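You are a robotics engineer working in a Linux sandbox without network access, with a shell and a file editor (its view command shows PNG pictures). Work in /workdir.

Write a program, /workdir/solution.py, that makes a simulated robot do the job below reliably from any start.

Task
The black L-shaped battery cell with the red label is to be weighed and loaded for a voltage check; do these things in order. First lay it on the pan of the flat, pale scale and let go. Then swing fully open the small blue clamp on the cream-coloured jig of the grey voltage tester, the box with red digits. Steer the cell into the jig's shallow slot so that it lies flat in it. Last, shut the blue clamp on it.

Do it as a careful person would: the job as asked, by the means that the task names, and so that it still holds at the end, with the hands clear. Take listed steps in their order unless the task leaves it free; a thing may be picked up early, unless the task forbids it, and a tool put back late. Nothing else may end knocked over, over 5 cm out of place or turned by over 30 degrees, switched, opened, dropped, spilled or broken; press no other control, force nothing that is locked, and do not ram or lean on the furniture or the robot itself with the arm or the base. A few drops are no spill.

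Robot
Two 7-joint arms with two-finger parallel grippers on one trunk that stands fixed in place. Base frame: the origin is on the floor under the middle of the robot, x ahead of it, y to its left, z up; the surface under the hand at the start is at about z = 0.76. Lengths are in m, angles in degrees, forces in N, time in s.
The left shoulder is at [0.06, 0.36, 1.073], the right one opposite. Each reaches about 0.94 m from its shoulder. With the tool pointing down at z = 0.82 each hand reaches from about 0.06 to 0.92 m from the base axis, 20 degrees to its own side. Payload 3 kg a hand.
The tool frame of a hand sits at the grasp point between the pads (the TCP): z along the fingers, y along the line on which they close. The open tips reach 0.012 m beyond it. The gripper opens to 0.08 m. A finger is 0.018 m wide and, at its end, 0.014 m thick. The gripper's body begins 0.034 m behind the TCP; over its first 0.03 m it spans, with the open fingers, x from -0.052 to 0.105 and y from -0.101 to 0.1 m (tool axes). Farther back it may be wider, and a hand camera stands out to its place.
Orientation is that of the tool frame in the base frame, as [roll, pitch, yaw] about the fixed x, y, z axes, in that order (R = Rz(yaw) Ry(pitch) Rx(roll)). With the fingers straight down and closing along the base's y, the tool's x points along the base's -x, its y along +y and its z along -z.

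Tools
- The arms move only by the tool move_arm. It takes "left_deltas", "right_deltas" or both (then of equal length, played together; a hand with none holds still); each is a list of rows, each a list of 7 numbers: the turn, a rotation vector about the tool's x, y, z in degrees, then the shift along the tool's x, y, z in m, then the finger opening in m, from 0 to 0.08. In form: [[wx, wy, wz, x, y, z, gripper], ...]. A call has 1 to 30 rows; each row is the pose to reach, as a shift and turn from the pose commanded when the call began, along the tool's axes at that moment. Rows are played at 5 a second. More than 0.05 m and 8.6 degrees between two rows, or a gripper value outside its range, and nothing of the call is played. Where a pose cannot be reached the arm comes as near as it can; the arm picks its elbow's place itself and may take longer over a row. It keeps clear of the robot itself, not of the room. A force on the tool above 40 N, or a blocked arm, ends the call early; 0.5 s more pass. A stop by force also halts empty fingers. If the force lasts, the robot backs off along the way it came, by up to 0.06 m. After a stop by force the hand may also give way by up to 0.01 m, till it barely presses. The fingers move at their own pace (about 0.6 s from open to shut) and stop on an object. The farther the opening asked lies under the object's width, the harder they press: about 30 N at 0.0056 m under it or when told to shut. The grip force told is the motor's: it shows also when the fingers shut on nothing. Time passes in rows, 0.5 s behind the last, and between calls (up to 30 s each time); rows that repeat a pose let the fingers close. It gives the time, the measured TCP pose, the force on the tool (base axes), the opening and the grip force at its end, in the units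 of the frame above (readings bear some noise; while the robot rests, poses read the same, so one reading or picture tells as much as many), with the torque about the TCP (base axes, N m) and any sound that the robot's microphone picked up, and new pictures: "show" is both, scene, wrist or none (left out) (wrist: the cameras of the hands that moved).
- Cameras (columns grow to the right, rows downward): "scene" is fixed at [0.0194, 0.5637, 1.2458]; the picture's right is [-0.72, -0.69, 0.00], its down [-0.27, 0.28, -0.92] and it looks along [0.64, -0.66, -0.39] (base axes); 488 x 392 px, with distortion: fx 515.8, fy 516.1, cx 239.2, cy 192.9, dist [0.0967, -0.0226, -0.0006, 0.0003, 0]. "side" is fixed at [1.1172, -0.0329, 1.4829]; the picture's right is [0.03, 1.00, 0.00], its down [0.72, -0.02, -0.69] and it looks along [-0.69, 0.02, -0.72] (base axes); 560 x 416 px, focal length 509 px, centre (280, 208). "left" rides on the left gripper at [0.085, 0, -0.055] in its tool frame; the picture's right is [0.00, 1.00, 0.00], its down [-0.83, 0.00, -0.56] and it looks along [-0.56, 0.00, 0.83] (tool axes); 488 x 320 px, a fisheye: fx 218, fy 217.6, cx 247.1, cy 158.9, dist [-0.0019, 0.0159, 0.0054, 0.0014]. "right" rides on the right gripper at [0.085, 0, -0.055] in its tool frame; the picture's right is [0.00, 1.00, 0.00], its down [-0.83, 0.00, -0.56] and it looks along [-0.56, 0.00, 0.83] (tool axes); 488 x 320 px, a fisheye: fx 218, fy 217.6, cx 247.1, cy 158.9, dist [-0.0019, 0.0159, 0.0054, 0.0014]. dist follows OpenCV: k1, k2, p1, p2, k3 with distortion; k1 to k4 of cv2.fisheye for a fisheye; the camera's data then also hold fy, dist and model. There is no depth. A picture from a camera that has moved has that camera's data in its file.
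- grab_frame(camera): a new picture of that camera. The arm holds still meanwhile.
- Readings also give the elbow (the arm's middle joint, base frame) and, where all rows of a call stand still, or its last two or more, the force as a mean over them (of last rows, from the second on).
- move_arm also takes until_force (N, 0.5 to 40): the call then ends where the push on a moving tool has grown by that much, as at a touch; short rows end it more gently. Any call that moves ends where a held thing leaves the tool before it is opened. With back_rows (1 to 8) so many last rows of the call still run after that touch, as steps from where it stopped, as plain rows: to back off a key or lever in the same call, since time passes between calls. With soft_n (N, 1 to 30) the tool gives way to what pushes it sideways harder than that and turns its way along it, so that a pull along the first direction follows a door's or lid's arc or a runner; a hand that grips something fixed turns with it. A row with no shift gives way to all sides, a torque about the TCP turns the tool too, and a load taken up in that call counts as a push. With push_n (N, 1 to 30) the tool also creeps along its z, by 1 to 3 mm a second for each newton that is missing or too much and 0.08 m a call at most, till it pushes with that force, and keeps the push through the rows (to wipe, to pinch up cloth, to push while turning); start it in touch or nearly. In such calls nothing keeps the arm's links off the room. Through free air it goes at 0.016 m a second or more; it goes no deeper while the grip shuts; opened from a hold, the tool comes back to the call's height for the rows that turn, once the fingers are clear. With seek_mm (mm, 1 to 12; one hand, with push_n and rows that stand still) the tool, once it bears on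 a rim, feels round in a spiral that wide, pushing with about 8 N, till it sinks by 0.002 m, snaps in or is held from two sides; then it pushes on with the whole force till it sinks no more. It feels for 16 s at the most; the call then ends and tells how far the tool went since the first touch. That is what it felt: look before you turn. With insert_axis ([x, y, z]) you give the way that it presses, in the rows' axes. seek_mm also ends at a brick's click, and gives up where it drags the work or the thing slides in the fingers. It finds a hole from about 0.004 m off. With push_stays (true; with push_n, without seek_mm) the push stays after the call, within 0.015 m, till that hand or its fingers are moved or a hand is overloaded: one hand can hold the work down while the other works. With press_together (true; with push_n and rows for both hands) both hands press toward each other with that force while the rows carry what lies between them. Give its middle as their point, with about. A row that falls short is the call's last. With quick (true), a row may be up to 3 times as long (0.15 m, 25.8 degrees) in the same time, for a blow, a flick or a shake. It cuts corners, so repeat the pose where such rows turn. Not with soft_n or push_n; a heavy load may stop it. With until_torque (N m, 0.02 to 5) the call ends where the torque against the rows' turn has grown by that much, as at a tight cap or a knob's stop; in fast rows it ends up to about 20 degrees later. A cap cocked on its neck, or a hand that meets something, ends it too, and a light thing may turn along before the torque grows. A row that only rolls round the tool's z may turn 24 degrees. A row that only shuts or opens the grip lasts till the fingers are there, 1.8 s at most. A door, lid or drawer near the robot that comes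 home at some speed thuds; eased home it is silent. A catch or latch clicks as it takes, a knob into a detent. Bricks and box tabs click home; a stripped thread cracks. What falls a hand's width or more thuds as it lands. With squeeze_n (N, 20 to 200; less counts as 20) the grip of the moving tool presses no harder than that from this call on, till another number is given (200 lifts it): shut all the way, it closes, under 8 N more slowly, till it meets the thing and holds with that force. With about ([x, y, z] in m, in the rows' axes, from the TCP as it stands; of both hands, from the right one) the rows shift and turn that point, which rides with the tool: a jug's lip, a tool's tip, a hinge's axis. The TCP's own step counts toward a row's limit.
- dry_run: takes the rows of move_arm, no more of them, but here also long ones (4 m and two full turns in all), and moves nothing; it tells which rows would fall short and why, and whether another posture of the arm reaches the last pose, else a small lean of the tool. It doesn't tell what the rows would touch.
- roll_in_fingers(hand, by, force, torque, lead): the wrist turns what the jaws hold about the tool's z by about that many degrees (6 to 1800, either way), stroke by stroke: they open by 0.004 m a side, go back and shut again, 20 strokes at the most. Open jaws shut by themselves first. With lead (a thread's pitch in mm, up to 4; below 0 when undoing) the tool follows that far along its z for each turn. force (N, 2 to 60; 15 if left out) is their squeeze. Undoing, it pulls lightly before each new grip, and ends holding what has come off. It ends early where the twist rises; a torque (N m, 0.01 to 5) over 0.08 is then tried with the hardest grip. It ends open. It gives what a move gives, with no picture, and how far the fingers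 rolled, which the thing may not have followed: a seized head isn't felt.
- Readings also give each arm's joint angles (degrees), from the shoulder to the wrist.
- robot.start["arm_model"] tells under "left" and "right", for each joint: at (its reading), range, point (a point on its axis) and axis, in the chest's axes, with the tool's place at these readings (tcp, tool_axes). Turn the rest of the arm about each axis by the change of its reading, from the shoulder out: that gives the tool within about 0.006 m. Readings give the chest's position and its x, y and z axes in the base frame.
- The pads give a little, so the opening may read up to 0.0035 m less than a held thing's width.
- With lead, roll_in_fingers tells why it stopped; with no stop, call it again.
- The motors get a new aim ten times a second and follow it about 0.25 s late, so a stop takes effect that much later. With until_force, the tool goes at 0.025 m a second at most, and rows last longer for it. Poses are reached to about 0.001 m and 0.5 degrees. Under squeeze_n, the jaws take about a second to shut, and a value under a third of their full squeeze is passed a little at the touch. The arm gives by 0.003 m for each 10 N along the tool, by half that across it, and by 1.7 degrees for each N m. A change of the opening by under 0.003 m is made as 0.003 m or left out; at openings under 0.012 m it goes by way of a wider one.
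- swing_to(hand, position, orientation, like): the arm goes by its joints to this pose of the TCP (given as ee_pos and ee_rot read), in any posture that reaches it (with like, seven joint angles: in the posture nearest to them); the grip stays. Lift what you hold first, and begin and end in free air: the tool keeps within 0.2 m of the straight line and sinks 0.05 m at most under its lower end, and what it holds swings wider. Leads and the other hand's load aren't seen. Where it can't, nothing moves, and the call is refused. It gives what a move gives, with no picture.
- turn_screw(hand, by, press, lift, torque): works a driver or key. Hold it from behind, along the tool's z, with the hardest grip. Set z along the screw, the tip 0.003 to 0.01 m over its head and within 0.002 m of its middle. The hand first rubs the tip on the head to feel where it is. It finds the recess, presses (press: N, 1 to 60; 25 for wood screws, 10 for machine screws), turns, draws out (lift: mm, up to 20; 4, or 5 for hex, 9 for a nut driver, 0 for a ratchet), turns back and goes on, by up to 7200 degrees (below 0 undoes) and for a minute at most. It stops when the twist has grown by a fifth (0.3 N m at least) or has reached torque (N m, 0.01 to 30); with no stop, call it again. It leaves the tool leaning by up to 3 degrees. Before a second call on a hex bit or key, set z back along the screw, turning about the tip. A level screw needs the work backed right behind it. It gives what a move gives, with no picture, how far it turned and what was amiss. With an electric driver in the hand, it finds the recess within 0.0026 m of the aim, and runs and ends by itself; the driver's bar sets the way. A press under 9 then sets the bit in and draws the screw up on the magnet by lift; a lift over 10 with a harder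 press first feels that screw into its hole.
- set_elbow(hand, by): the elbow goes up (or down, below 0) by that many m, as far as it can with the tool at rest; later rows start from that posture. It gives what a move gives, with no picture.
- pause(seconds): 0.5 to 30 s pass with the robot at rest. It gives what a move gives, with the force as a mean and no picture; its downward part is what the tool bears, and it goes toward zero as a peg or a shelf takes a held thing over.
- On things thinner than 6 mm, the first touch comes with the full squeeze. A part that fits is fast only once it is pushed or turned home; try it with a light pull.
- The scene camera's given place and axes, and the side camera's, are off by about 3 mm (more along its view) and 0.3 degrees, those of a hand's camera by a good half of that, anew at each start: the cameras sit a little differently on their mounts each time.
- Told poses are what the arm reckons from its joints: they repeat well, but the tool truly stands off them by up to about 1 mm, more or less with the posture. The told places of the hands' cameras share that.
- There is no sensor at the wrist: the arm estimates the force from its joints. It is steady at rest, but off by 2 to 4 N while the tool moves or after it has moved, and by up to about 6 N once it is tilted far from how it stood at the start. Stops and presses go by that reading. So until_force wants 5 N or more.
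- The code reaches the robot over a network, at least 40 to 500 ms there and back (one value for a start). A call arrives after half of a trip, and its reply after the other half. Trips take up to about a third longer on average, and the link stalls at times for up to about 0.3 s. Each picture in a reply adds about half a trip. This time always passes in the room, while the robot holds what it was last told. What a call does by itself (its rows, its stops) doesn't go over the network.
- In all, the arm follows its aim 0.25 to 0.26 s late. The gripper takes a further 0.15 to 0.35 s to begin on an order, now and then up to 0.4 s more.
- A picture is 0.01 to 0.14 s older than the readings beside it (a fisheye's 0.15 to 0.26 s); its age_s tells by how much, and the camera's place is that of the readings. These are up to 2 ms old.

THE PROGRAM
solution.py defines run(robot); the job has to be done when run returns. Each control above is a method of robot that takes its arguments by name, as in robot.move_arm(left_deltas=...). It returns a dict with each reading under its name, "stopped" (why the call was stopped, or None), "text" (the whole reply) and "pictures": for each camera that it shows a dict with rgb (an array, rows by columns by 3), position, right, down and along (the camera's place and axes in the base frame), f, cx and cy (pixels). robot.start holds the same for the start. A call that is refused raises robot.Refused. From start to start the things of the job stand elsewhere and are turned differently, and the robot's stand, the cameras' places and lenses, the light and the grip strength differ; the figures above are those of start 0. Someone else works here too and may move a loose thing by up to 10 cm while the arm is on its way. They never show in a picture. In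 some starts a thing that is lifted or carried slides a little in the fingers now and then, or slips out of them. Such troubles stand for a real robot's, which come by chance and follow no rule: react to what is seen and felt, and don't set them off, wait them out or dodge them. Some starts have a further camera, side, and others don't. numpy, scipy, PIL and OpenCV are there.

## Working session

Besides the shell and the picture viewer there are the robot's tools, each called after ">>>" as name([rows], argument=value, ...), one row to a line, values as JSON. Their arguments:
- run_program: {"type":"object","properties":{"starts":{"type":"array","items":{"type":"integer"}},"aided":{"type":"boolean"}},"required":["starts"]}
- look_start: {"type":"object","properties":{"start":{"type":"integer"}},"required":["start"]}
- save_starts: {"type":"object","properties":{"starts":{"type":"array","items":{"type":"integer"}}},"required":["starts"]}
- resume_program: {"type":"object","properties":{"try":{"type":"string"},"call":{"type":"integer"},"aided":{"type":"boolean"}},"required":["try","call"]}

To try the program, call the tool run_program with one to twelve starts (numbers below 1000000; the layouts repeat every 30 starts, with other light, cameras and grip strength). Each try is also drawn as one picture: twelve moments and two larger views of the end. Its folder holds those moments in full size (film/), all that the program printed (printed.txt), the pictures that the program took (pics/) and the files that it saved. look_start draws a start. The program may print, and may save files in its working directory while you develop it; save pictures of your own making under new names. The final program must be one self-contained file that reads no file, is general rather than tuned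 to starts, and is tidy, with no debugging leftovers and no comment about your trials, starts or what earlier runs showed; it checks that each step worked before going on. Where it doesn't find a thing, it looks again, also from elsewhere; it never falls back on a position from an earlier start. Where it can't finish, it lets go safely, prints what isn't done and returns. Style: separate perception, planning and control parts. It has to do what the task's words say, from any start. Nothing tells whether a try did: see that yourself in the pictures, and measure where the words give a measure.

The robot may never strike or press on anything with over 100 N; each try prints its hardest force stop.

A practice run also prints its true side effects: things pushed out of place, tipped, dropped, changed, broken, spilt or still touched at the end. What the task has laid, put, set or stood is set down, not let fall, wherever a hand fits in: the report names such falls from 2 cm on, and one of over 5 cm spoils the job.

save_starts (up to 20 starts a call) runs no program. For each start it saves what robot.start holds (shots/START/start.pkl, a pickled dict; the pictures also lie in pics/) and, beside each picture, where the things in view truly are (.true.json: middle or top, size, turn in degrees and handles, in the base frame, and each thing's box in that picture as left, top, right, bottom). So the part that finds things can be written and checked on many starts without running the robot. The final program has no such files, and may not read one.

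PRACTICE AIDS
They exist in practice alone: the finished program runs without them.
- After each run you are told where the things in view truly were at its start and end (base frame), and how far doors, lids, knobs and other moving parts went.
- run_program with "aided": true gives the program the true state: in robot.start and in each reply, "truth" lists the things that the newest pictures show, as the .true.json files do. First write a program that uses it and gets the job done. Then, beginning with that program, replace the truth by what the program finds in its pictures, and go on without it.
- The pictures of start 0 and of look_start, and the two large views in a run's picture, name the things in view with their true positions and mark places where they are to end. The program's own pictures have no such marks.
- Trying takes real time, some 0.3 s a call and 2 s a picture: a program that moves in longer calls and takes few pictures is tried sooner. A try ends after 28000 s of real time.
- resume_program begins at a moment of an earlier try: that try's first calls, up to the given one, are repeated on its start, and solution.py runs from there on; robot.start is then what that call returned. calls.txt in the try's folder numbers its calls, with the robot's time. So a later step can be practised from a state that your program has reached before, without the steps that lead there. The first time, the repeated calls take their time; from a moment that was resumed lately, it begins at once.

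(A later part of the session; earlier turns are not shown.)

```bash
cd /workdir && ls && ls dev && wc -l dev/p1.py dev/p2.py dev/p3.py && cat dev/build.sh && cat dev/p1.py
```

```text
dev
pics
runs
shots
solution.py
start0
v
__pycache__
ba0.py
base.py
bench_rough.pkl
build.sh
cam.py
data.py
dbg.py
elb.py
esc.py
fing.py
lean.py
near.py
off.py
ov.py
p1.py
p1_b.py
p1_bak.py
p1_old.py
p2.py
p2_bak.py
p3.py
p3_bak.py
rect.png
rect.py
sheet.py
show.py
sol.py
sub.py
summ.py
t1.py
t10.py
t11.py
t12.py
t13.py
t13b.py
t14.py
t15.py
t16.py
t17.py
t18.py
t19.py
t2.py
t20.py
t21.py
t22.py
t23.py
t24.py
t25.py
t26.py
t27.py
t28.py
t29.py
t3.py
t30.py
t31.py
t32.py
t33.py
t34.py
t35.py
t36.py
t37.py
t38.py
t4.py
t5.py
t50.py
t51.py
t52.py
t53.py
t54.py
t55.py
t56.py
t6.py
t7.py
t8.py
t9.py
tab.py
  536 dev/p1.py
  194 dev/p2.py
  446 dev/p3.py
 1176 total
#!/bin/bash
# usage: build.sh [extra files...]
cd /workdir; cat dev/p1.py dev/p2.py dev/p3.py > dev/sol.py; cat dev/sol.py "$@" > solution.py; python3 -c "import ast;ast.parse(open('solution.py').read())"; wc -l dev/sol.py
"""Weigh the red-labelled battery cell, then clamp it in the voltage tester's jig.

The left hand moves the cell. The right hand works the clamp, and fetches the cell from where
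the left can't reach it. Everything is found with the two hand cameras. Poses are in metres
and degrees; the models of the things and the tolerances are written in millimetres.
"""
import contextlib
import itertools
import math
from collections import Counter, namedtuple

import cv2
import numpy as np
from scipy.spatial.transform import Rotation

MM = 0.001
UP = np.array([0.0, 0.0, 1.0])


# ========================================================================================
# Geometry and models
# ========================================================================================

def turn(axes, angles):
    return Rotation.from_euler(axes, angles, degrees=True).as_matrix()


def wrap(angle):
    return (angle + 180.0) % 360.0 - 180.0


class Frame:
    """A rigid pose. Calling it maps points from its own axes into its parent's."""

    def __init__(self, p=(0, 0, 0), R=np.eye(3)):
        self.p, self.R = np.array(p, float), np.array(R, float)

    @staticmethod
    def level(p, yaw=0.0):
        return Frame(p, turn("z", yaw))

    @staticmethod
    def mm(x, y, z, yaw=0.0):
        return Frame.level(np.array([x, y, z]) * MM, yaw)

    def __call__(self, points):
        return np.asarray(points, float) @ self.R.T + self.p

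    def __matmul__(self, other):
        return Frame(self(other.p), self.R @ other.R)

    def inv(self):
        return Frame(-self.R.T @ self.p, self.R.T)

    def raised(self, height):
        return Frame(self.p + UP * height, self.R)

    def at_z(self, z):
        return self.raised(z - self.p[2])

    def levelled(self):
        return Frame.level(self.p, self.yaw)

    def nudged(self, step):
        """Shifted by step[:3] and turned by step[3:], in its own axes."""
        return self @ Frame(step[:3], Rotation.from_rotvec(step[3:], degrees=True).as_matrix())

    @property
    def yaw(self):
        return math.degrees(math.atan2(self.R[1, 0] - self.R[0, 1], self.R[0, 0] + self.R[1, 1]))

    @property
    def tilt(self):
        return math.degrees(math.acos(np.clip(self.R[2, 2], -1, 1)))

    def near(self, other, mm, degrees):
        angle = math.degrees(Rotation.from_matrix(self.R.T @ other.R).magnitude())
        return np.linalg.norm(other.p - self.p) <= mm * MM and angle <= degrees


def rectangle(x0, x1, y0, y1):
    return np.array([(x0, y0), (x1, y0), (x1, y1), (x0, y1)], float)


def at_height(xy, z):
    xy = np.asarray(xy, float)
    return np.concatenate([xy, np.full(xy.shape[:-1] + (1,), z)], -1)


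def box_corners(x0, x1, y0, y1, z0, z1):
    return np.vstack([at_height(rectangle(x0, x1, y0, y1), z) for z in (z0, z1)])


def distance_outside(outline, points):
    """Signed distance of points (..., 2) from an outline: negative inside it."""
    contour = np.asarray(outline, np.float32)
    flat = np.asarray(points, float).reshape(-1, 2)
    distances = [-cv2.pointPolygonTest(contour, tuple(point), True) for point in flat]
    return np.reshape(distances, np.shape(points)[:-1])


BENCH_Z = 0.76
WORK_AREA = np.array([0.55, 0.05])

# Cell axes: origin under the middle of its bounding box, x along the long leg, y to the tabs.
CELL_OUTLINE = np.array([(49, 28), (10.6, 28), (10.6, 5.3), (-49, 5.3), (-49, -30.3),
                         (49, -30.3)])
CELL_LABEL = rectangle(-29.7, 0.2, -21.0, -5.1)
CELL_BOXES = [(-49, 49, -30.3, 5.3, 0, 4), (10.6, 49, 5.3, 42, 0, 4)]

# Scale axes: origin in the middle of its top, x away from its display.
SCALE_OUTLINE = rectangle(-110, 110, -85, 85)
PAN_OUTLINE = rectangle(-52, 88, -73, 73)
TARE_BUTTON = rectangle(-95, -77, -64, -46)
SCALE_HEIGHT = 18

# Jig axes: origin in the middle of the slot's floor, x toward the tester box.
JIG_OUTLINE = rectangle(-51.4, 98.2, -70.7, 71.3)
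JIG_HEIGHT = 17.6
SLOT_PLAY = 1.5
FENCE_HEIGHT = 4

# Clamp axes: origin on the hinge, turning about y; those of the jig when it is shut.
CLAMP_HINGE = Frame.mm(73, -31, 14)
CLAMP_PLATE = (-42, 5, -19, 19, -2, 3)
CLAMP_PAD = (-40, -23, -19, 19, -14, -4)
CLAMP_KNOB = (-44, -28, -8, 8, 15, 30)
CLAMP_OPEN = 62

# Hand axes: the tool's, turned over so that a hand that points down has z up.
TOOL_TO_HAND = np.diag([-1.0, 1.0, -1.0])
FINGERTIP = 12
HAND_FOOTPRINT = [rectangle(-20, 20, -102, 102), rectangle(-105, 55, -25, 25),
                  rectangle(-45, 45, -45, 45)]


def lowest_corner(cell):
    return cell(at_height(CELL_OUTLINE, 0) * MM)[:, 2].min()


def clamp_frame(jig, angle):
    return jig @ CLAMP_HINGE @ Frame(R=turn("y", angle))


def hand_boxes(opening):
    """What the hand's camera sees of the hand, as boxes (x0, x1, y0, y1, z0, z1)."""
    half = opening / MM / 2
    boxes = [(-19, 60, -105, 105, 33, 50)]
    for inner, outer, low, high in ((0, 14, -FINGERTIP, 4), (9, 22, 2, 12), (16, 29, 10, 34)):
        boxes += [(-9, 9, half + inner, half + outer, low, high),
                  (-9, 9, -half - outer, -half - inner, low, high)]
    return boxes


# ========================================================================================
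# Perception
# ========================================================================================

class View:
    """A picture of a hand's fisheye camera, with the pose of that hand."""

    FIELD = math.radians(60)

    def __init__(self, picture, hand, opening, mount_error=(0, 0, 0)):
        self.rgb = picture["rgb"].astype(np.float32)
        self.hand, self.opening = hand, opening
        self.blinds = [(hand, hand_boxes(opening))]
        u, _, vt = np.linalg.svd(np.array([picture[k] for k in ("right", "down", "along")]))
        self.axes = u @ vt
        self.eye = np.array(picture["position"]) + hand.R @ np.asarray(mount_error, float)
        self.focal = np.array([picture["f"], picture.get("fy", picture["f"])])
        self.centre = np.array([picture["cx"], picture["cy"]])
        self.lens = np.r_[np.array(picture["dist"], float)[3::-1], 1.0]

    def project(self, points):
        q = (points - self.eye) @ self.axes.T
        radius = np.hypot(q[..., 0], q[..., 1]) + 1e-12
        angle = np.arctan2(radius, q[..., 2])
        stretch = angle * np.polyval(self.lens, angle ** 2) / radius
        return q[..., :2] * stretch[..., None] * self.focal + self.centre

    def colours(self, pixels):
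        pixels = pixels.astype(np.float32)
        return cv2.remap(self.rgb, pixels[..., 0], pixels[..., 1], cv2.INTER_CUBIC,
                         borderMode=cv2.BORDER_REPLICATE).clip(0, 255)

    def sees(self, points, margin=1.5):
        """Which points lie in the picture and not behind the hand or what it holds."""
        pixels = self.project(points)
        seen = ((pixels > 3) & (pixels < np.array(self.rgb.shape[1::-1]) - 4)).all(-1)
        seen &= np.linalg.norm((pixels - self.centre) / self.focal, axis=-1) < self.FIELD
        for frame, boxes in self.blinds:
            eye = frame.inv()(self.eye) / MM
            rays = frame.inv()(points) / MM - eye + 1e-9
            for box in boxes:
                a = (np.array(box[0::2]) - margin - eye) / rays
                b = (np.array(box[1::2]) + margin - eye) / rays
                seen &= np.minimum(a, b).max(-1) > np.maximum(a, b).min(-1).clip(None, 1)
        return seen


def ramp(value, zero, one):
    return np.clip((value - zero) / (one - zero), 0, 1)


def colour_classes(rgb):
    """How well each pixel agrees with each colour word, from 0 to 1."""
    r, g, b = np.moveaxis(rgb, -1, 0)
    total, brightness = r + g + b + 30, rgb.mean(-1)
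    mat = ramp((np.minimum(g - r, g - b)) / total, 0.015, 0.05)
    red = ramp((r - g) / total, 0.05, 0.12) * ramp((g - b) / total, 0.10, 0.06)
    grey = (1 - mat) * ramp((rgb.max(-1) - rgb.min(-1)) / total, 0.17, 0.11)
    dark, pale = grey * ramp(brightness, 140, 105), grey * ramp(brightness, 95, 140)
    return {"mat": mat, "red": red, "dark": dark, "pale": pale, "grey": grey,
            "blue": ramp((b - r) / total, 0.14, 0.22), "not pale": 1 - pale}


def blackness(rgb, classes):
    """As "dark", but without greys that are lighter than one close by: pale things in shadow."""
    brightness = rgb.mean(-1) + 10
    greys = np.where(classes["grey"] > 0.5, brightness, np.float32(255))
    darkest = cv2.erode(cv2.medianBlur(greys, 3), np.ones((7, 7), np.uint8))
    return classes["dark"] * ramp(brightness / darkest, 1.9, 1.4)


class TopView:
    """A view laid out on a level grid: rows run along the base's x, columns along its y."""

    def __init__(self, view, centre, half_size, pitch):
        steps = np.arange(-half_size, half_size, pitch)
        self.points = at_height(np.stack(np.meshgrid(steps, steps, indexing="ij"), -1), 0) + centre
        self.seen = view.sees(self.points).astype(np.float32)
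        rgb = view.colours(view.project(self.points))
        self.classes = colour_classes(rgb)
        black = blackness(rgb, self.classes)
        self.classes.update({"black": black, "not black": 1 - black})


class Pattern:
    """A thing's colours from above, for finding it roughly at any place and turn.

    A zone is (colour, outline, inner, outer, full): the band between two distances from the
    outline, and the share of it in that colour that earns the full score.
    """

    def __init__(self, zones, pitch, yaws):
        self.pitch, self.yaws = pitch * MM, yaws
        size = math.ceil(max(np.hypot(*z[1].T).max() + max(z[3], 0) for z in zones) / pitch)
        steps = np.arange(-size, size + 1) * pitch
        grid = np.stack(np.meshgrid(steps, steps, indexing="ij"), -1)
        self.size, self.zones = size, []
        for colour, outline, inner, outer, full in zones:
            distance = distance_outside(outline, grid)
            band = ((distance > inner) & (distance < outer)).astype(np.float32)
            self.zones.append((colour, band / band.sum(), full))

    def best_match(self, view, centre, radius, in_sight):
        """The best score (0 to 1) and level pose within a square round `centre`.

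        A zone loses score when less than the share `in_sight` of it can be seen.
        """
        top = TopView(view, centre, radius + self.size * self.pitch, self.pitch)
        layers = [np.dstack([top.classes[colour] * top.seen, top.seen]).astype(np.float32)
                  for colour, _, _ in self.zones]
        square = (abs(top.points - centre) <= radius).all(-1)
        best = (0.0, None)
        for yaw in self.yaws:
            spin = cv2.getRotationMatrix2D((self.size, self.size), float(yaw), 1)
            score = square.astype(np.float32)
            for layer, (_, band, full) in zip(layers, self.zones):
                sums = cv2.filter2D(layer, -1, cv2.warpAffine(band, spin, band.shape),
                                    borderType=cv2.BORDER_CONSTANT)
                score *= np.clip(sums[..., 0] / np.maximum(sums[..., 1], in_sight) / full, 0, 1)
            peak = np.unravel_index(score.argmax(), score.shape)
            if score[peak] > best[0]:
                best = (float(score[peak]), Frame.level(top.points[peak], yaw))
        return best


class Edges:
    """Points along a thing's straight edges, for fitting its exact pose.

    A segment is (start, end, out, wall, tint). The colour mix `tint` falls across the edge in
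    the direction `out`. Where the wall under an edge faces the camera, its foot is what shows;
    where it doesn't, the rim may also show as a fall in blue.
    """

    def __init__(self, segments, spacing, inset):
        rows = []
        for start, end, out, wall, tint in segments:
            length = np.linalg.norm(end - start)
            along = (end - start) / length
            for s in np.linspace(inset, length - inset, max(2, round(length / spacing))):
                rows.append(((start + along * s) * MM, along, out, wall * MM, tint))
        self.points, self.along, self.out, self.wall, self.tint = map(np.array, zip(*rows))

    @staticmethod
    def of_outline(corners, z, wall, tint, closed=True):
        """The segments of a level outline whose corners run anticlockwise."""
        corners = at_height(corners, z)
        pairs = list(zip(corners, np.roll(corners, -1, 0)))[:None if closed else -1]
        return [(a, b, np.cross(b - a, UP) / np.linalg.norm(b - a), wall, tint) for a, b in pairs]

    def search(self, view, pose, reach, gamma):
        """Each point with its normal in the picture, the edge's offset on it and its contrast."""
        facing = ((pose.inv()(view.eye) - self.points) * self.out).sum(1) > 0
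        points = self.points - np.outer(self.wall * facing, UP)
        pixels = view.project(pose(points))
        along = view.project(pose(points + self.along * MM)) - pixels
        out = view.project(pose(points + self.out * MM)) - pixels
        span = float(np.clip(reach * np.median(np.linalg.norm(along, axis=1)), 2.0, 25.0))
        along /= np.linalg.norm(along, axis=1, keepdims=True)
        normal = along[:, ::-1] * (1, -1)
        normal *= np.sign((normal * out).sum(1))[:, None]

        steps = np.arange(-math.ceil(span) - 3, math.ceil(span) + 3.1, 0.5)
        line = pixels[:, None] + normal[:, None] * steps[:, None]
        levels = np.mean([view.colours(line + along[:, None] * side) for side in (-1.2, 0, 1.2)], 0)
        rim = (self.wall > 0) & ~facing
        mean = levels.mean((1, 2), keepdims=True) + 10
        levels = mean / gamma * (levels / mean) ** gamma
        profiles = ((levels * self.tint[:, None]).sum(-1), levels[..., 2] * rim[:, None])
        fall = np.max([-np.gradient(cv2.GaussianBlur(profile, (9, 1), 1.4), 0.5, axis=1)
                       for profile in profiles], 0)
        peaks = (fall >= np.roll(fall, 1, 1)) & (fall >= np.roll(fall, -1, 1))
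        nearness = np.exp(-0.5 * (steps / span) ** 2) * (abs(steps) <= span)
        merit = peaks * np.sqrt(fall.clip(0)) * nearness
        rows, best = np.arange(len(points)), merit.argmax(1).clip(1, len(steps) - 2)
        before, peak, after = (fall[rows, best + k] for k in (-1, 0, 1))
        shift = (after - before) / np.maximum(2 * peak - before - after, 1e-6)
        return points, normal, steps[best] + 0.25 * shift.clip(-1, 1), peak * (merit.max(1) > 0)

    def fit(self, view, guess, slack, reach, sees=None):
        """The support (share of visible points that lie on an edge) and the fitted pose.

        `slack` tells how far the guess may be off (3 x mm, 3 x degrees, in its own axes), and
        `reach` how far from it the edges are first sought.
        """
        scale = np.array(slack, float) * (MM, MM, MM, 1, 1, 1)
        state, support = np.zeros(6), 0.0
        for width, gamma in [(reach * k, 0.6) for k in (1, 1, 0.6, 0.3)] + [(0.8, 2.2)] * 2:
            pose = guess.nudged(state * scale)
            points, normal, offset, contrast = self.search(view, pose, width, gamma)
            visible = (sees or view.sees)(pose(points))
            if visible.mean() < 0.25:
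                return 0.0, guess
            pixels = view.project(pose(points))
            slopes = np.stack([((view.project(guess.nudged((state + d) * scale)(points)) - pixels)
                                * normal).sum(1) for d in np.eye(6) * 0.01], 1) / 0.01
            trust, change = visible * ramp(contrast, 0, 3), np.zeros(6)
            for tolerance in np.geomspace(max(1.0, 2 * np.median(abs(offset[visible]))), 0.6, 6):
                weight = trust / (1 + ((offset - slopes @ change) / tolerance) ** 2)
                change = np.linalg.solve(slopes.T @ (slopes * weight[:, None]) + np.eye(6),
                                         slopes.T @ (weight * offset) - state)
            state += change
            support = np.mean(((abs(offset - slopes @ change) < 1.2) & (contrast > 1.2))[visible])
        return float(support), guess.nudged(state * scale)


WHITE, RED = (0.33, 0.33, 0.33), (1.0, 0.0, 0.0)
DEEP_RED, NOT_GREEN = (1.0, -0.2, -0.2), (0.5, -1.6, 0.65)
INSIDE = -math.inf

# `slack` and `reach` are those of Edges.fit.
Thing = namedtuple("Thing", "pattern edges slack reach")


def cell_edges(runs, label_weight=1):
    """The edges of the label and of these runs of the cell's outline."""
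    rims = [Edges.of_outline(run, 2.9, 2.9, NOT_GREEN, closed=False) for run in runs]
    label = Edges.of_outline(CELL_LABEL, 3.6, 0, DEEP_RED)
    return Edges(sum(rims, label * label_weight), 2.5, 2.5)


CELL = Thing(
    Pattern([("red", CELL_LABEL, INSIDE, 0, 0.8),
             ("black", CELL_OUTLINE, INSIDE, -2, 0.85),
             ("not black", CELL_OUTLINE, 2.5, 10, 1)], 3.5, range(0, 360, 8)),
    cell_edges([np.roll(CELL_OUTLINE, -1, 0)]),
    slack=(6, 6, 0.5, 0.3, 0.3, 5), reach=5)
LOOSE_CELL = CELL._replace(slack=(6, 6, 8, 5, 5, 5))

# In the fingers the cell's outline is partly lost in its shadow, in the slot along the fences.
HELD_CELL = CELL._replace(edges=cell_edges([np.roll(CELL_OUTLINE, -1, 0)], 3))
SEATED_CELL = CELL._replace(edges=cell_edges([CELL_OUTLINE[1:4], [(-25, -30.3), (25, -30.3)]]),
                            slack=(6, 6, 2, 2, 2, 5))

SCALE = Thing(
    Pattern([("pale", SCALE_OUTLINE, INSIDE, -4, 0.7),
             ("grey", SCALE_OUTLINE, INSIDE, -3, 1),
             ("mat", SCALE_OUTLINE, 3, 14, 0.9)], 5, range(-90, 90, 5)),
    Edges(Edges.of_outline(rectangle(-108.5, 108.5, -83.5, 83.5), 0, 0, RED), 6, 22),
    slack=(10, 10, 1, 0.3, 0.3, 5), reach=10)

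JIG = Thing(
    Pattern([("pale", JIG_OUTLINE, INSIDE, -3, 0.9),
             ("not pale", JIG_OUTLINE, 4, 18, 1),
             ("blue", rectangle(30, 105, -60, -4), INSIDE, 0, 0.08)], 5, range(0, 360, 6)),
    Edges(Edges.of_outline(np.roll(JIG_OUTLINE, 2, 0), 0, JIG_HEIGHT, RED, closed=False)
          + Edges.of_outline([(JIG_OUTLINE[2, 0], 0), *np.roll(JIG_OUTLINE, 2, 0)], 0, 0, RED,
                             closed=False), 4, 3),
    slack=(10, 10, 4, 0.5, 0.5, 5), reach=10)

MIN_SUPPORT, GOOD_SUPPORT = 0.65, 0.9


def strongest(fits):
    return max(fits, key=lambda fit: fit[0], default=(0.0, None))


def find(thing, views, height, centre=WORK_AREA, radius=0.45):
    """The level pose of a thing so many mm over the bench, from the best view of it, or None."""
    middle, fits = at_height(centre[:2], BENCH_Z + height * MM), []
    for view in views:
        score, rough = thing.pattern.best_match(view, middle, radius, 0.85)
        if score > 0.65:
            support, pose = thing.edges.fit(view, rough, thing.slack, thing.reach)
            fits.append((score * support, pose))
    merit, pose = strongest(fits)
    return pose.levelled() if merit > 0.33 else None


def find_cell(views, scale, jig, **area):
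    """The cell's pose on the station that it shows over, else on the bench, or None."""
    cell = find(CELL, views, SCALE_HEIGHT, **area)
    for station, outline in ((scale, SCALE_OUTLINE), (jig, JIG_OUTLINE)):
        if cell and distance_outside(outline, station.inv()(cell.p)[:2] / MM) < 0:
            return cell
    return find(CELL, views, 0, **area)


def fit_round(thing, view, guess):
    """The support and pose of the best of the fits begun at a guess and close round it."""
    steps = np.diag([3 * MM, 3 * MM, 0, 0, 0, 4])[[0, 1, 5]]
    return strongest(thing.edges.fit(view, guess.nudged(step), thing.slack, thing.reach)
                     for step in [np.zeros(6), *steps, *-steps])


def fit_near(thing, view, guess):
    """The support and pose of the best fit near a guess; a hand's width off, only a good one."""
    best = fit_round(thing, view, guess)
    if best[0] < GOOD_SUPPORT:
        score, rough = thing.pattern.best_match(view, guess.p, 0.12, 0.45)
        if score > 0.2:
            support, pose = fit_round(thing, view, rough)
            if support > GOOD_SUPPORT or pose.near(guess, 30, 45):
                best = strongest([best, (support, pose)])
    return strongest([best, fit_round(thing, view, best[1])])


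def track(thing, view, guess):
    """The exact pose of a thing that is expected at `guess` or near it, or None."""
    support, pose = fit_near(thing, view, guess)
    return pose if support > MIN_SUPPORT else None


def fit_leaning_cell(view, guess, flat):
    """The support and pose of a cell that has its lowest corner on the bench."""
    between = flat.at_z(BENCH_Z + SCALE_HEIGHT / 2 * MM)
    leans = [between.nudged([0, 0, 0, x, y, 0]) for x, y in ((16, 0), (-16, 0), (0, 12), (0, -12))]
    support, pose = strongest([fit_near(LOOSE_CELL, view, start) for start in (guess, between)]
                              + [fit_round(LOOSE_CELL, view, start) for start in leans])
    sight = pose.p - view.eye
    return support, Frame(pose.p + sight * (BENCH_Z - lowest_corner(pose)) / sight[2], pose.R)


def track_lying_cell(view, guess):
    """As `track`, for a cell that lies flat on the bench or a station, unless it clearly leans."""
    levels = [guess.levelled().at_z(BENCH_Z + height * MM) for height in (0, SCALE_HEIGHT)]
    support, flat = strongest(fit_near(CELL, view, level) for level in levels)
    if support < GOOD_SUPPORT:
        better, leaning = fit_leaning_cell(view, guess, flat)
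        if better > max(support, MIN_SUPPORT) + 0.07 and leaning.tilt > 9:
            return leaning
    return flat.levelled() if support > MIN_SUPPORT else None


def track_held_cell(view, held):
    """As `track`, for a cell in the fingers, where it can shift and pivot between the pads."""
    thing = HELD_CELL._replace(slack=(6, 6, 2, *(0.1 + 4 * abs(held.R[1, :2])), 5))
    pivots = [Frame(-UP * FINGERTIP * MM, turn("y", pitch)) for pitch in (-8, -4, 0, 4, 8)]
    guesses = [held] + [pivot @ held.levelled().at_z(0) for pivot in pivots]
    _, best = strongest(fit_round(thing, view, view.hand @ guess) for guess in guesses)
    pose = track(thing, view, best)
    return pose if pose and np.linalg.norm(pose.p - view.hand.p) < 0.07 else None


def measure_clamp(view, jig):
    """The clamp's angle: the one at which its drawn blue plate best covers the blue seen."""
    def paint(canvas, angle, box, value):
        pixels = view.project(clamp_frame(jig, angle)(box_corners(*box) * MM))
        hull = cv2.convexHull(np.round(pixels * 16).astype(np.int32))
        cv2.fillConvexPoly(canvas, hull, value, cv2.LINE_AA, 4)

    angles = np.arange(-4, CLAMP_OPEN + 8)
    sweep = np.zeros(view.rgb.shape[:2], np.uint8)
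    for angle in angles:
        paint(sweep, angle, CLAMP_PLATE, 255)
    region = cv2.dilate(sweep, np.ones((7, 7), np.uint8)) > 0
    blue = colour_classes(view.rgb[region])["blue"]
    scores = []
    for angle in angles:
        canvas = np.zeros_like(sweep)
        above = clamp_frame(jig, angle).inv()(view.eye)[2] > 0
        paint(canvas, angle, CLAMP_PLATE, 255)
        paint(canvas, angle, CLAMP_KNOB if above else CLAMP_PAD, 0)
        drawn = canvas[region] / 255
        scores.append(drawn @ blue / math.sqrt((drawn @ drawn) * (blue @ blue) + 1e-9))
    return float(angles[np.argmax(scores)]) if max(scores) > 0.5 else None


def measure_mount(view):
    """How far the camera sits off its told place, from the seams between pads and fingers."""
    segments = []
    for side in (-1, 1):
        apex = np.array([-9, side * (view.opening / MM / 2 + 9.4), 4.3])
        segments += [(apex, apex + way, (0, -side, 0), 0, WHITE)
                     for way in ((0, 0, -14), (17, 0, 0))]
    seams, fits = Edges(segments, 1.2, 2), []
    for along, across in itertools.product((-7, -3.5, 0, 3.5, 7), (-3, 0, 3)):
        support, seen = seams.fit(view, view.hand @ Frame.mm(along, across, -along),
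                                  (5, 5, 5, 0.01, 0.01, 0.01), 4,
                                  sees=lambda points: np.ones(len(points), bool))
        if support > GOOD_SUPPORT:
            *_, contrast = seams.search(view, seen, 0.8, 2.2)
            fits.append((np.percentile(contrast, 25), -(view.hand.inv() @ seen).p))
    return strongest(fits)[1]


def measure_mat(views, pitch):
    """A grid of points on the bench, and which of them some view shows as bare mat."""
    tops = [TopView(view, at_height(WORK_AREA, BENCH_Z), 0.6, pitch) for view in views]
    mat = np.any([top.classes["mat"] * top.seen > 0.5 for top in tops], 0).astype(np.uint8)
    for cleaning in (cv2.MORPH_CLOSE, cv2.MORPH_OPEN):
        mat = cv2.morphologyEx(mat, cleaning, np.ones((3, 3), np.uint8))
    return tops[0].points, mat > 0
```

```bash
cd /workdir && cat dev/p2.py
```

```text
# ========================================================================================
# Planning
# ========================================================================================

# The hand's pose in cell axes. Only the first grip suits the slot: it puts the fingers in the
# gap between the fences and the hand's body beside the open clamp.
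GRIPS = [Frame.mm(-9.5, -12.5, FINGERTIP, 0), Frame.mm(-9.5, -12.5, FINGERTIP, 180),
         Frame.mm(29.8, 18, FINGERTIP, 90), Frame.mm(29.8, 18, FINGERTIP, -90)]
SLOT_GRIP = GRIPS[0]
CELL_OPENING = 0.046

# How near to its shoulder and how far from it, seen from above, a hand reaches the bench.
INNER_REACH, OUTER_REACH = 0.335, 0.79

# The cell's pose in the axes of the scale and of the jig.
ON_PAN = Frame.mm(18, 0, 0, -90)
IN_SLOT = Frame.mm(0, 0, 0, -90)

KNOB_GRIP = np.array([-36, 0, 27]) * MM
KNOB_OPENING = 0.04
CLAMP_OVERSHOOT = 4
CLAMP_TOLERANCE = 5


class BenchMap:
    """Where the hand's body finds room, and where the left hand can turn the cell freely."""

    PITCH = 4 * MM

    def __init__(self, views, cell, scale, jig, wrist):
        self.points, mat = measure_mat(views, self.PITCH)
        mat |= self.covered_by([(cell, rectangle(-49, 49, -31, 42))], 12)
        ahead = np.zeros_like(mat)
        ahead[:np.argmax(mat.sum(1) * self.PITCH > 0.2) + 2] = True
        stations = [(scale, SCALE_OUTLINE), (jig, JIG_OUTLINE)]
        docks = [(place @ SLOT_GRIP, outline) for place in (scale @ ON_PAN, jig @ IN_SLOT)
                 for outline in HAND_FOOTPRINT]
        passable = mat | ahead | self.covered_by(stations + docks, 16)
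        self.clearance = self.room(passable) - self.room(~passable)
        self.openness = np.min([self.room(passable) - 0.14, self.room(mat) - 0.085,
                                wrist.distance(self.points) - INNER_REACH - 0.01], 0)

    def pixels(self, points):
        return np.round((points - self.points[0, 0])[..., :2] / self.PITCH).astype(np.int32)

    def covered_by(self, shapes, margin):
        mask = np.zeros(self.points.shape[:2], np.uint8)
        for frame, outline in shapes:
            cv2.fillPoly(mask, [self.pixels(frame(at_height(outline, 0) * MM))[:, ::-1].copy()], 1)
        return self.room(mask == 0) <= margin * MM

    def room(self, free):
        return cv2.distanceTransform(free.astype(np.uint8), cv2.DIST_L2, 5) * self.PITCH

    def hand_clearance(self, hand):
        """Millimetres from the hand's body to the nearest thing that may be tall; < 0 inside."""
        footprint = self.covered_by([(hand, outline) for outline in HAND_FOOTPRINT], 0)
        return self.clearance[footprint].min() / MM

    def open_spot(self, point):
        """The nearest place on the mat where the hand can turn all the way round."""
        spots = self.points[self.openness >= min(0, self.openness.max())]
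        return spots[np.linalg.norm((spots - point)[:, :2], axis=1).argmin()]


def finger_clearance(hand, scale, jig):
    """Millimetres from the open fingers to the tare button, or to a station that stands higher."""
    half = CELL_OPENING / MM / 2
    sides = [side * y for side in (-1, 1) for y in (half - 5, half + 6, half + 17)]
    tips = hand(np.array([(x, y, -FINGERTIP) for x in (-9, 0, 9) for y in sides]) * MM)
    gaps = []
    for station, outline, under in ((scale, TARE_BUTTON, math.inf), (scale, SCALE_OUTLINE, -8),
                                    (jig, JIG_OUTLINE, -8)):
        points = station.inv()(tips) / MM
        gaps += list(distance_outside(outline, points[:, :2])[points[:, 2] < under])
    return min(gaps)


def hand_at(cell, grip, height=0):
    """The hand's pose for a grip, or so many mm short of it; as upright as the cell allows."""
    tips = cell @ grip @ Frame.mm(0, 0, -FINGERTIP)
    across = tips.R[:, 1]
    ahead = np.cross(across, UP) / np.linalg.norm(np.cross(across, UP))
    upright = Frame(tips.p, np.column_stack([ahead, across, np.cross(ahead, across)]))
    return upright @ Frame.mm(0, 0, FINGERTIP + height)


def choose_grasp(cell, bench, scale, jig, wrists, failures):
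    """The side and grip to use: the left and the slot's, unless reach or room is against it."""
    def cost(grasp):
        side, grip = grasp
        wrist, hand = wrists[side], hand_at(cell, grip)
        distance, twist = wrist.distance(hand.p), abs(wrist.twist(hand))
        return (1.5 * (side != "left") + (grip is not SLOT_GRIP) + 0.7 * failures[grasp]
                + (hand.tilt / 8) ** 2
                + max(0, INNER_REACH - distance, distance - OUTER_REACH) / (10 * MM)
                + max(0, twist - 100) / 100 + max(0, twist - wrist.limit)
                + max(0, 10 - bench.hand_clearance(hand)) / 4
                + max(0, 5 - finger_clearance(hand, scale, jig)) / 2)
    return min(itertools.product(wrists, GRIPS), key=cost)


def grip_suits_slot(held):
    """Whether a cell at this pose in the hand can be put into the slot."""
    error = (held @ SLOT_GRIP).inv()
    return (abs(error.p / MM) < (3.5, 5, 4)).all() and abs(error.yaw) < 5 and error.tilt < 6


def hand_for(place, held):
    """The hand's pose that brings the held cell to a level place.

    In any grip but the slot's the hand stays upright, and the cell's lowest corner counts.
    """
    hand = place @ held.inv()
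    if grip_suits_slot(held):
        return hand
    cell = hand.levelled() @ held
    return Frame.level(hand.p + place.p - cell.at_z(lowest_corner(cell)).p, hand.yaw)


def regrip_pose(spot, held, giver, taker):
    """How to lay the cell at a spot to suit the wrist that holds it and the one that takes it."""
    for_giver = giver.middle_yaw(spot) + held.yaw
    for_taker = taker.middle_yaw(spot) - SLOT_GRIP.yaw
    return Frame.level(spot, for_taker + wrap(for_giver - for_taker) / 2)


def carry_route(start, goal, bench, z):
    """Level poses of the cell: out to open mat, turning there, along it, and in to the goal."""
    route = [start.levelled()]
    if not route[0].at_z(z).near(goal.at_z(z), 30, 10):
        first, last = bench.open_spot(start.p), bench.open_spot(goal.p)
        stages = np.linspace(first, last, 2 + int(np.linalg.norm(last - first) / 0.1))
        route.append(Frame.level(first, start.yaw))
        route += [Frame.level(bench.open_spot(point), goal.yaw) for point in stages[1:]]
    return [pose.at_z(z) for pose in route + [goal]]


def knob_hand(jig, angle):
    return Frame.level(clamp_frame(jig, angle)(KNOB_GRIP), jig.yaw)


def lies_on_pan(cell, scale):
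    corners = (scale.inv() @ cell)(at_height(CELL_OUTLINE, 0) * MM) / MM
    return distance_outside(PAN_OUTLINE, corners[:, :2]).max() < 0 and abs(corners[:, 2]).max() < 6


def lies_in_slot(cell, jig):
    """Whether every corner of the cell is in its place, and lower than the slot's fences."""
    corners = at_height(CELL_OUTLINE, 0) * MM
    errors = abs((jig.inv() @ cell)(corners) - IN_SLOT(corners)) / MM
    return errors[:, :2].max() < SLOT_PLAY + 0.7 and errors[:, 2].max() < FENCE_HEIGHT - 1


class Wrist:
    """The last joint's range, as a twist of the hand against its bearing from the shoulder."""

    def __init__(self, model, chest, hand):
        self.shoulder = np.array(chest) + model["point"][0]
        self.senses = np.sign(np.array(model["axis"])[:, 2])
        low, high = model["range"][-1]
        self.centre, self.limit = (low + high) / 2, (high - low) / 2 - 18
        to_middle = (self.centre - model["at"][-1]) * self.senses[-1]
        self.middle = hand.yaw - self.bearing(hand.p) + to_middle

    def distance(self, points):
        return np.linalg.norm((points - self.shoulder)[..., :2], axis=-1)

    def bearing(self, point):
        return math.degrees(math.atan2(*(point - self.shoulder)[1::-1]))

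    def middle_yaw(self, point):
        return self.bearing(point) + self.middle

    def twist(self, hand):
        return wrap(hand.yaw - self.middle_yaw(hand.p))

    def plain_posture(self, hand, joints):
        """Roughly the joint angles that hold the hand here with the elbow in line with it."""
        _, lift, swivel, elbow, _, bend, _ = joints
        return [self.bearing(hand.p) * self.senses[0], lift * math.cos(math.radians(swivel)), 0,
                elbow, 0, bend, self.centre + self.twist(hand) * self.senses[-1]]

    def path(self, start, goal, step):
        """Poses along a straight line, turning the way that stays inside the range."""
        yaws = [self.middle_yaw(pose.p) + self.twist(pose) for pose in (start, goal)]
        leans = [Rotation.from_matrix(turn("z", -pose.yaw) @ pose.R).as_rotvec(degrees=True)
                 for pose in (start, goal)]
        turning = abs(yaws[1] - yaws[0]) + np.linalg.norm(leans[1] - leans[0])
        count = max(1, math.ceil(np.linalg.norm(goal.p - start.p) / step), math.ceil(turning / 7))
        stages = [np.linspace(*ends, count + 1)[1:] for ends in ((start.p, goal.p), yaws, leans)]
        return [Frame.level(p, yaw).nudged(np.r_[0, 0, 0, lean]) for p, yaw, lean in zip(*stages)]
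```

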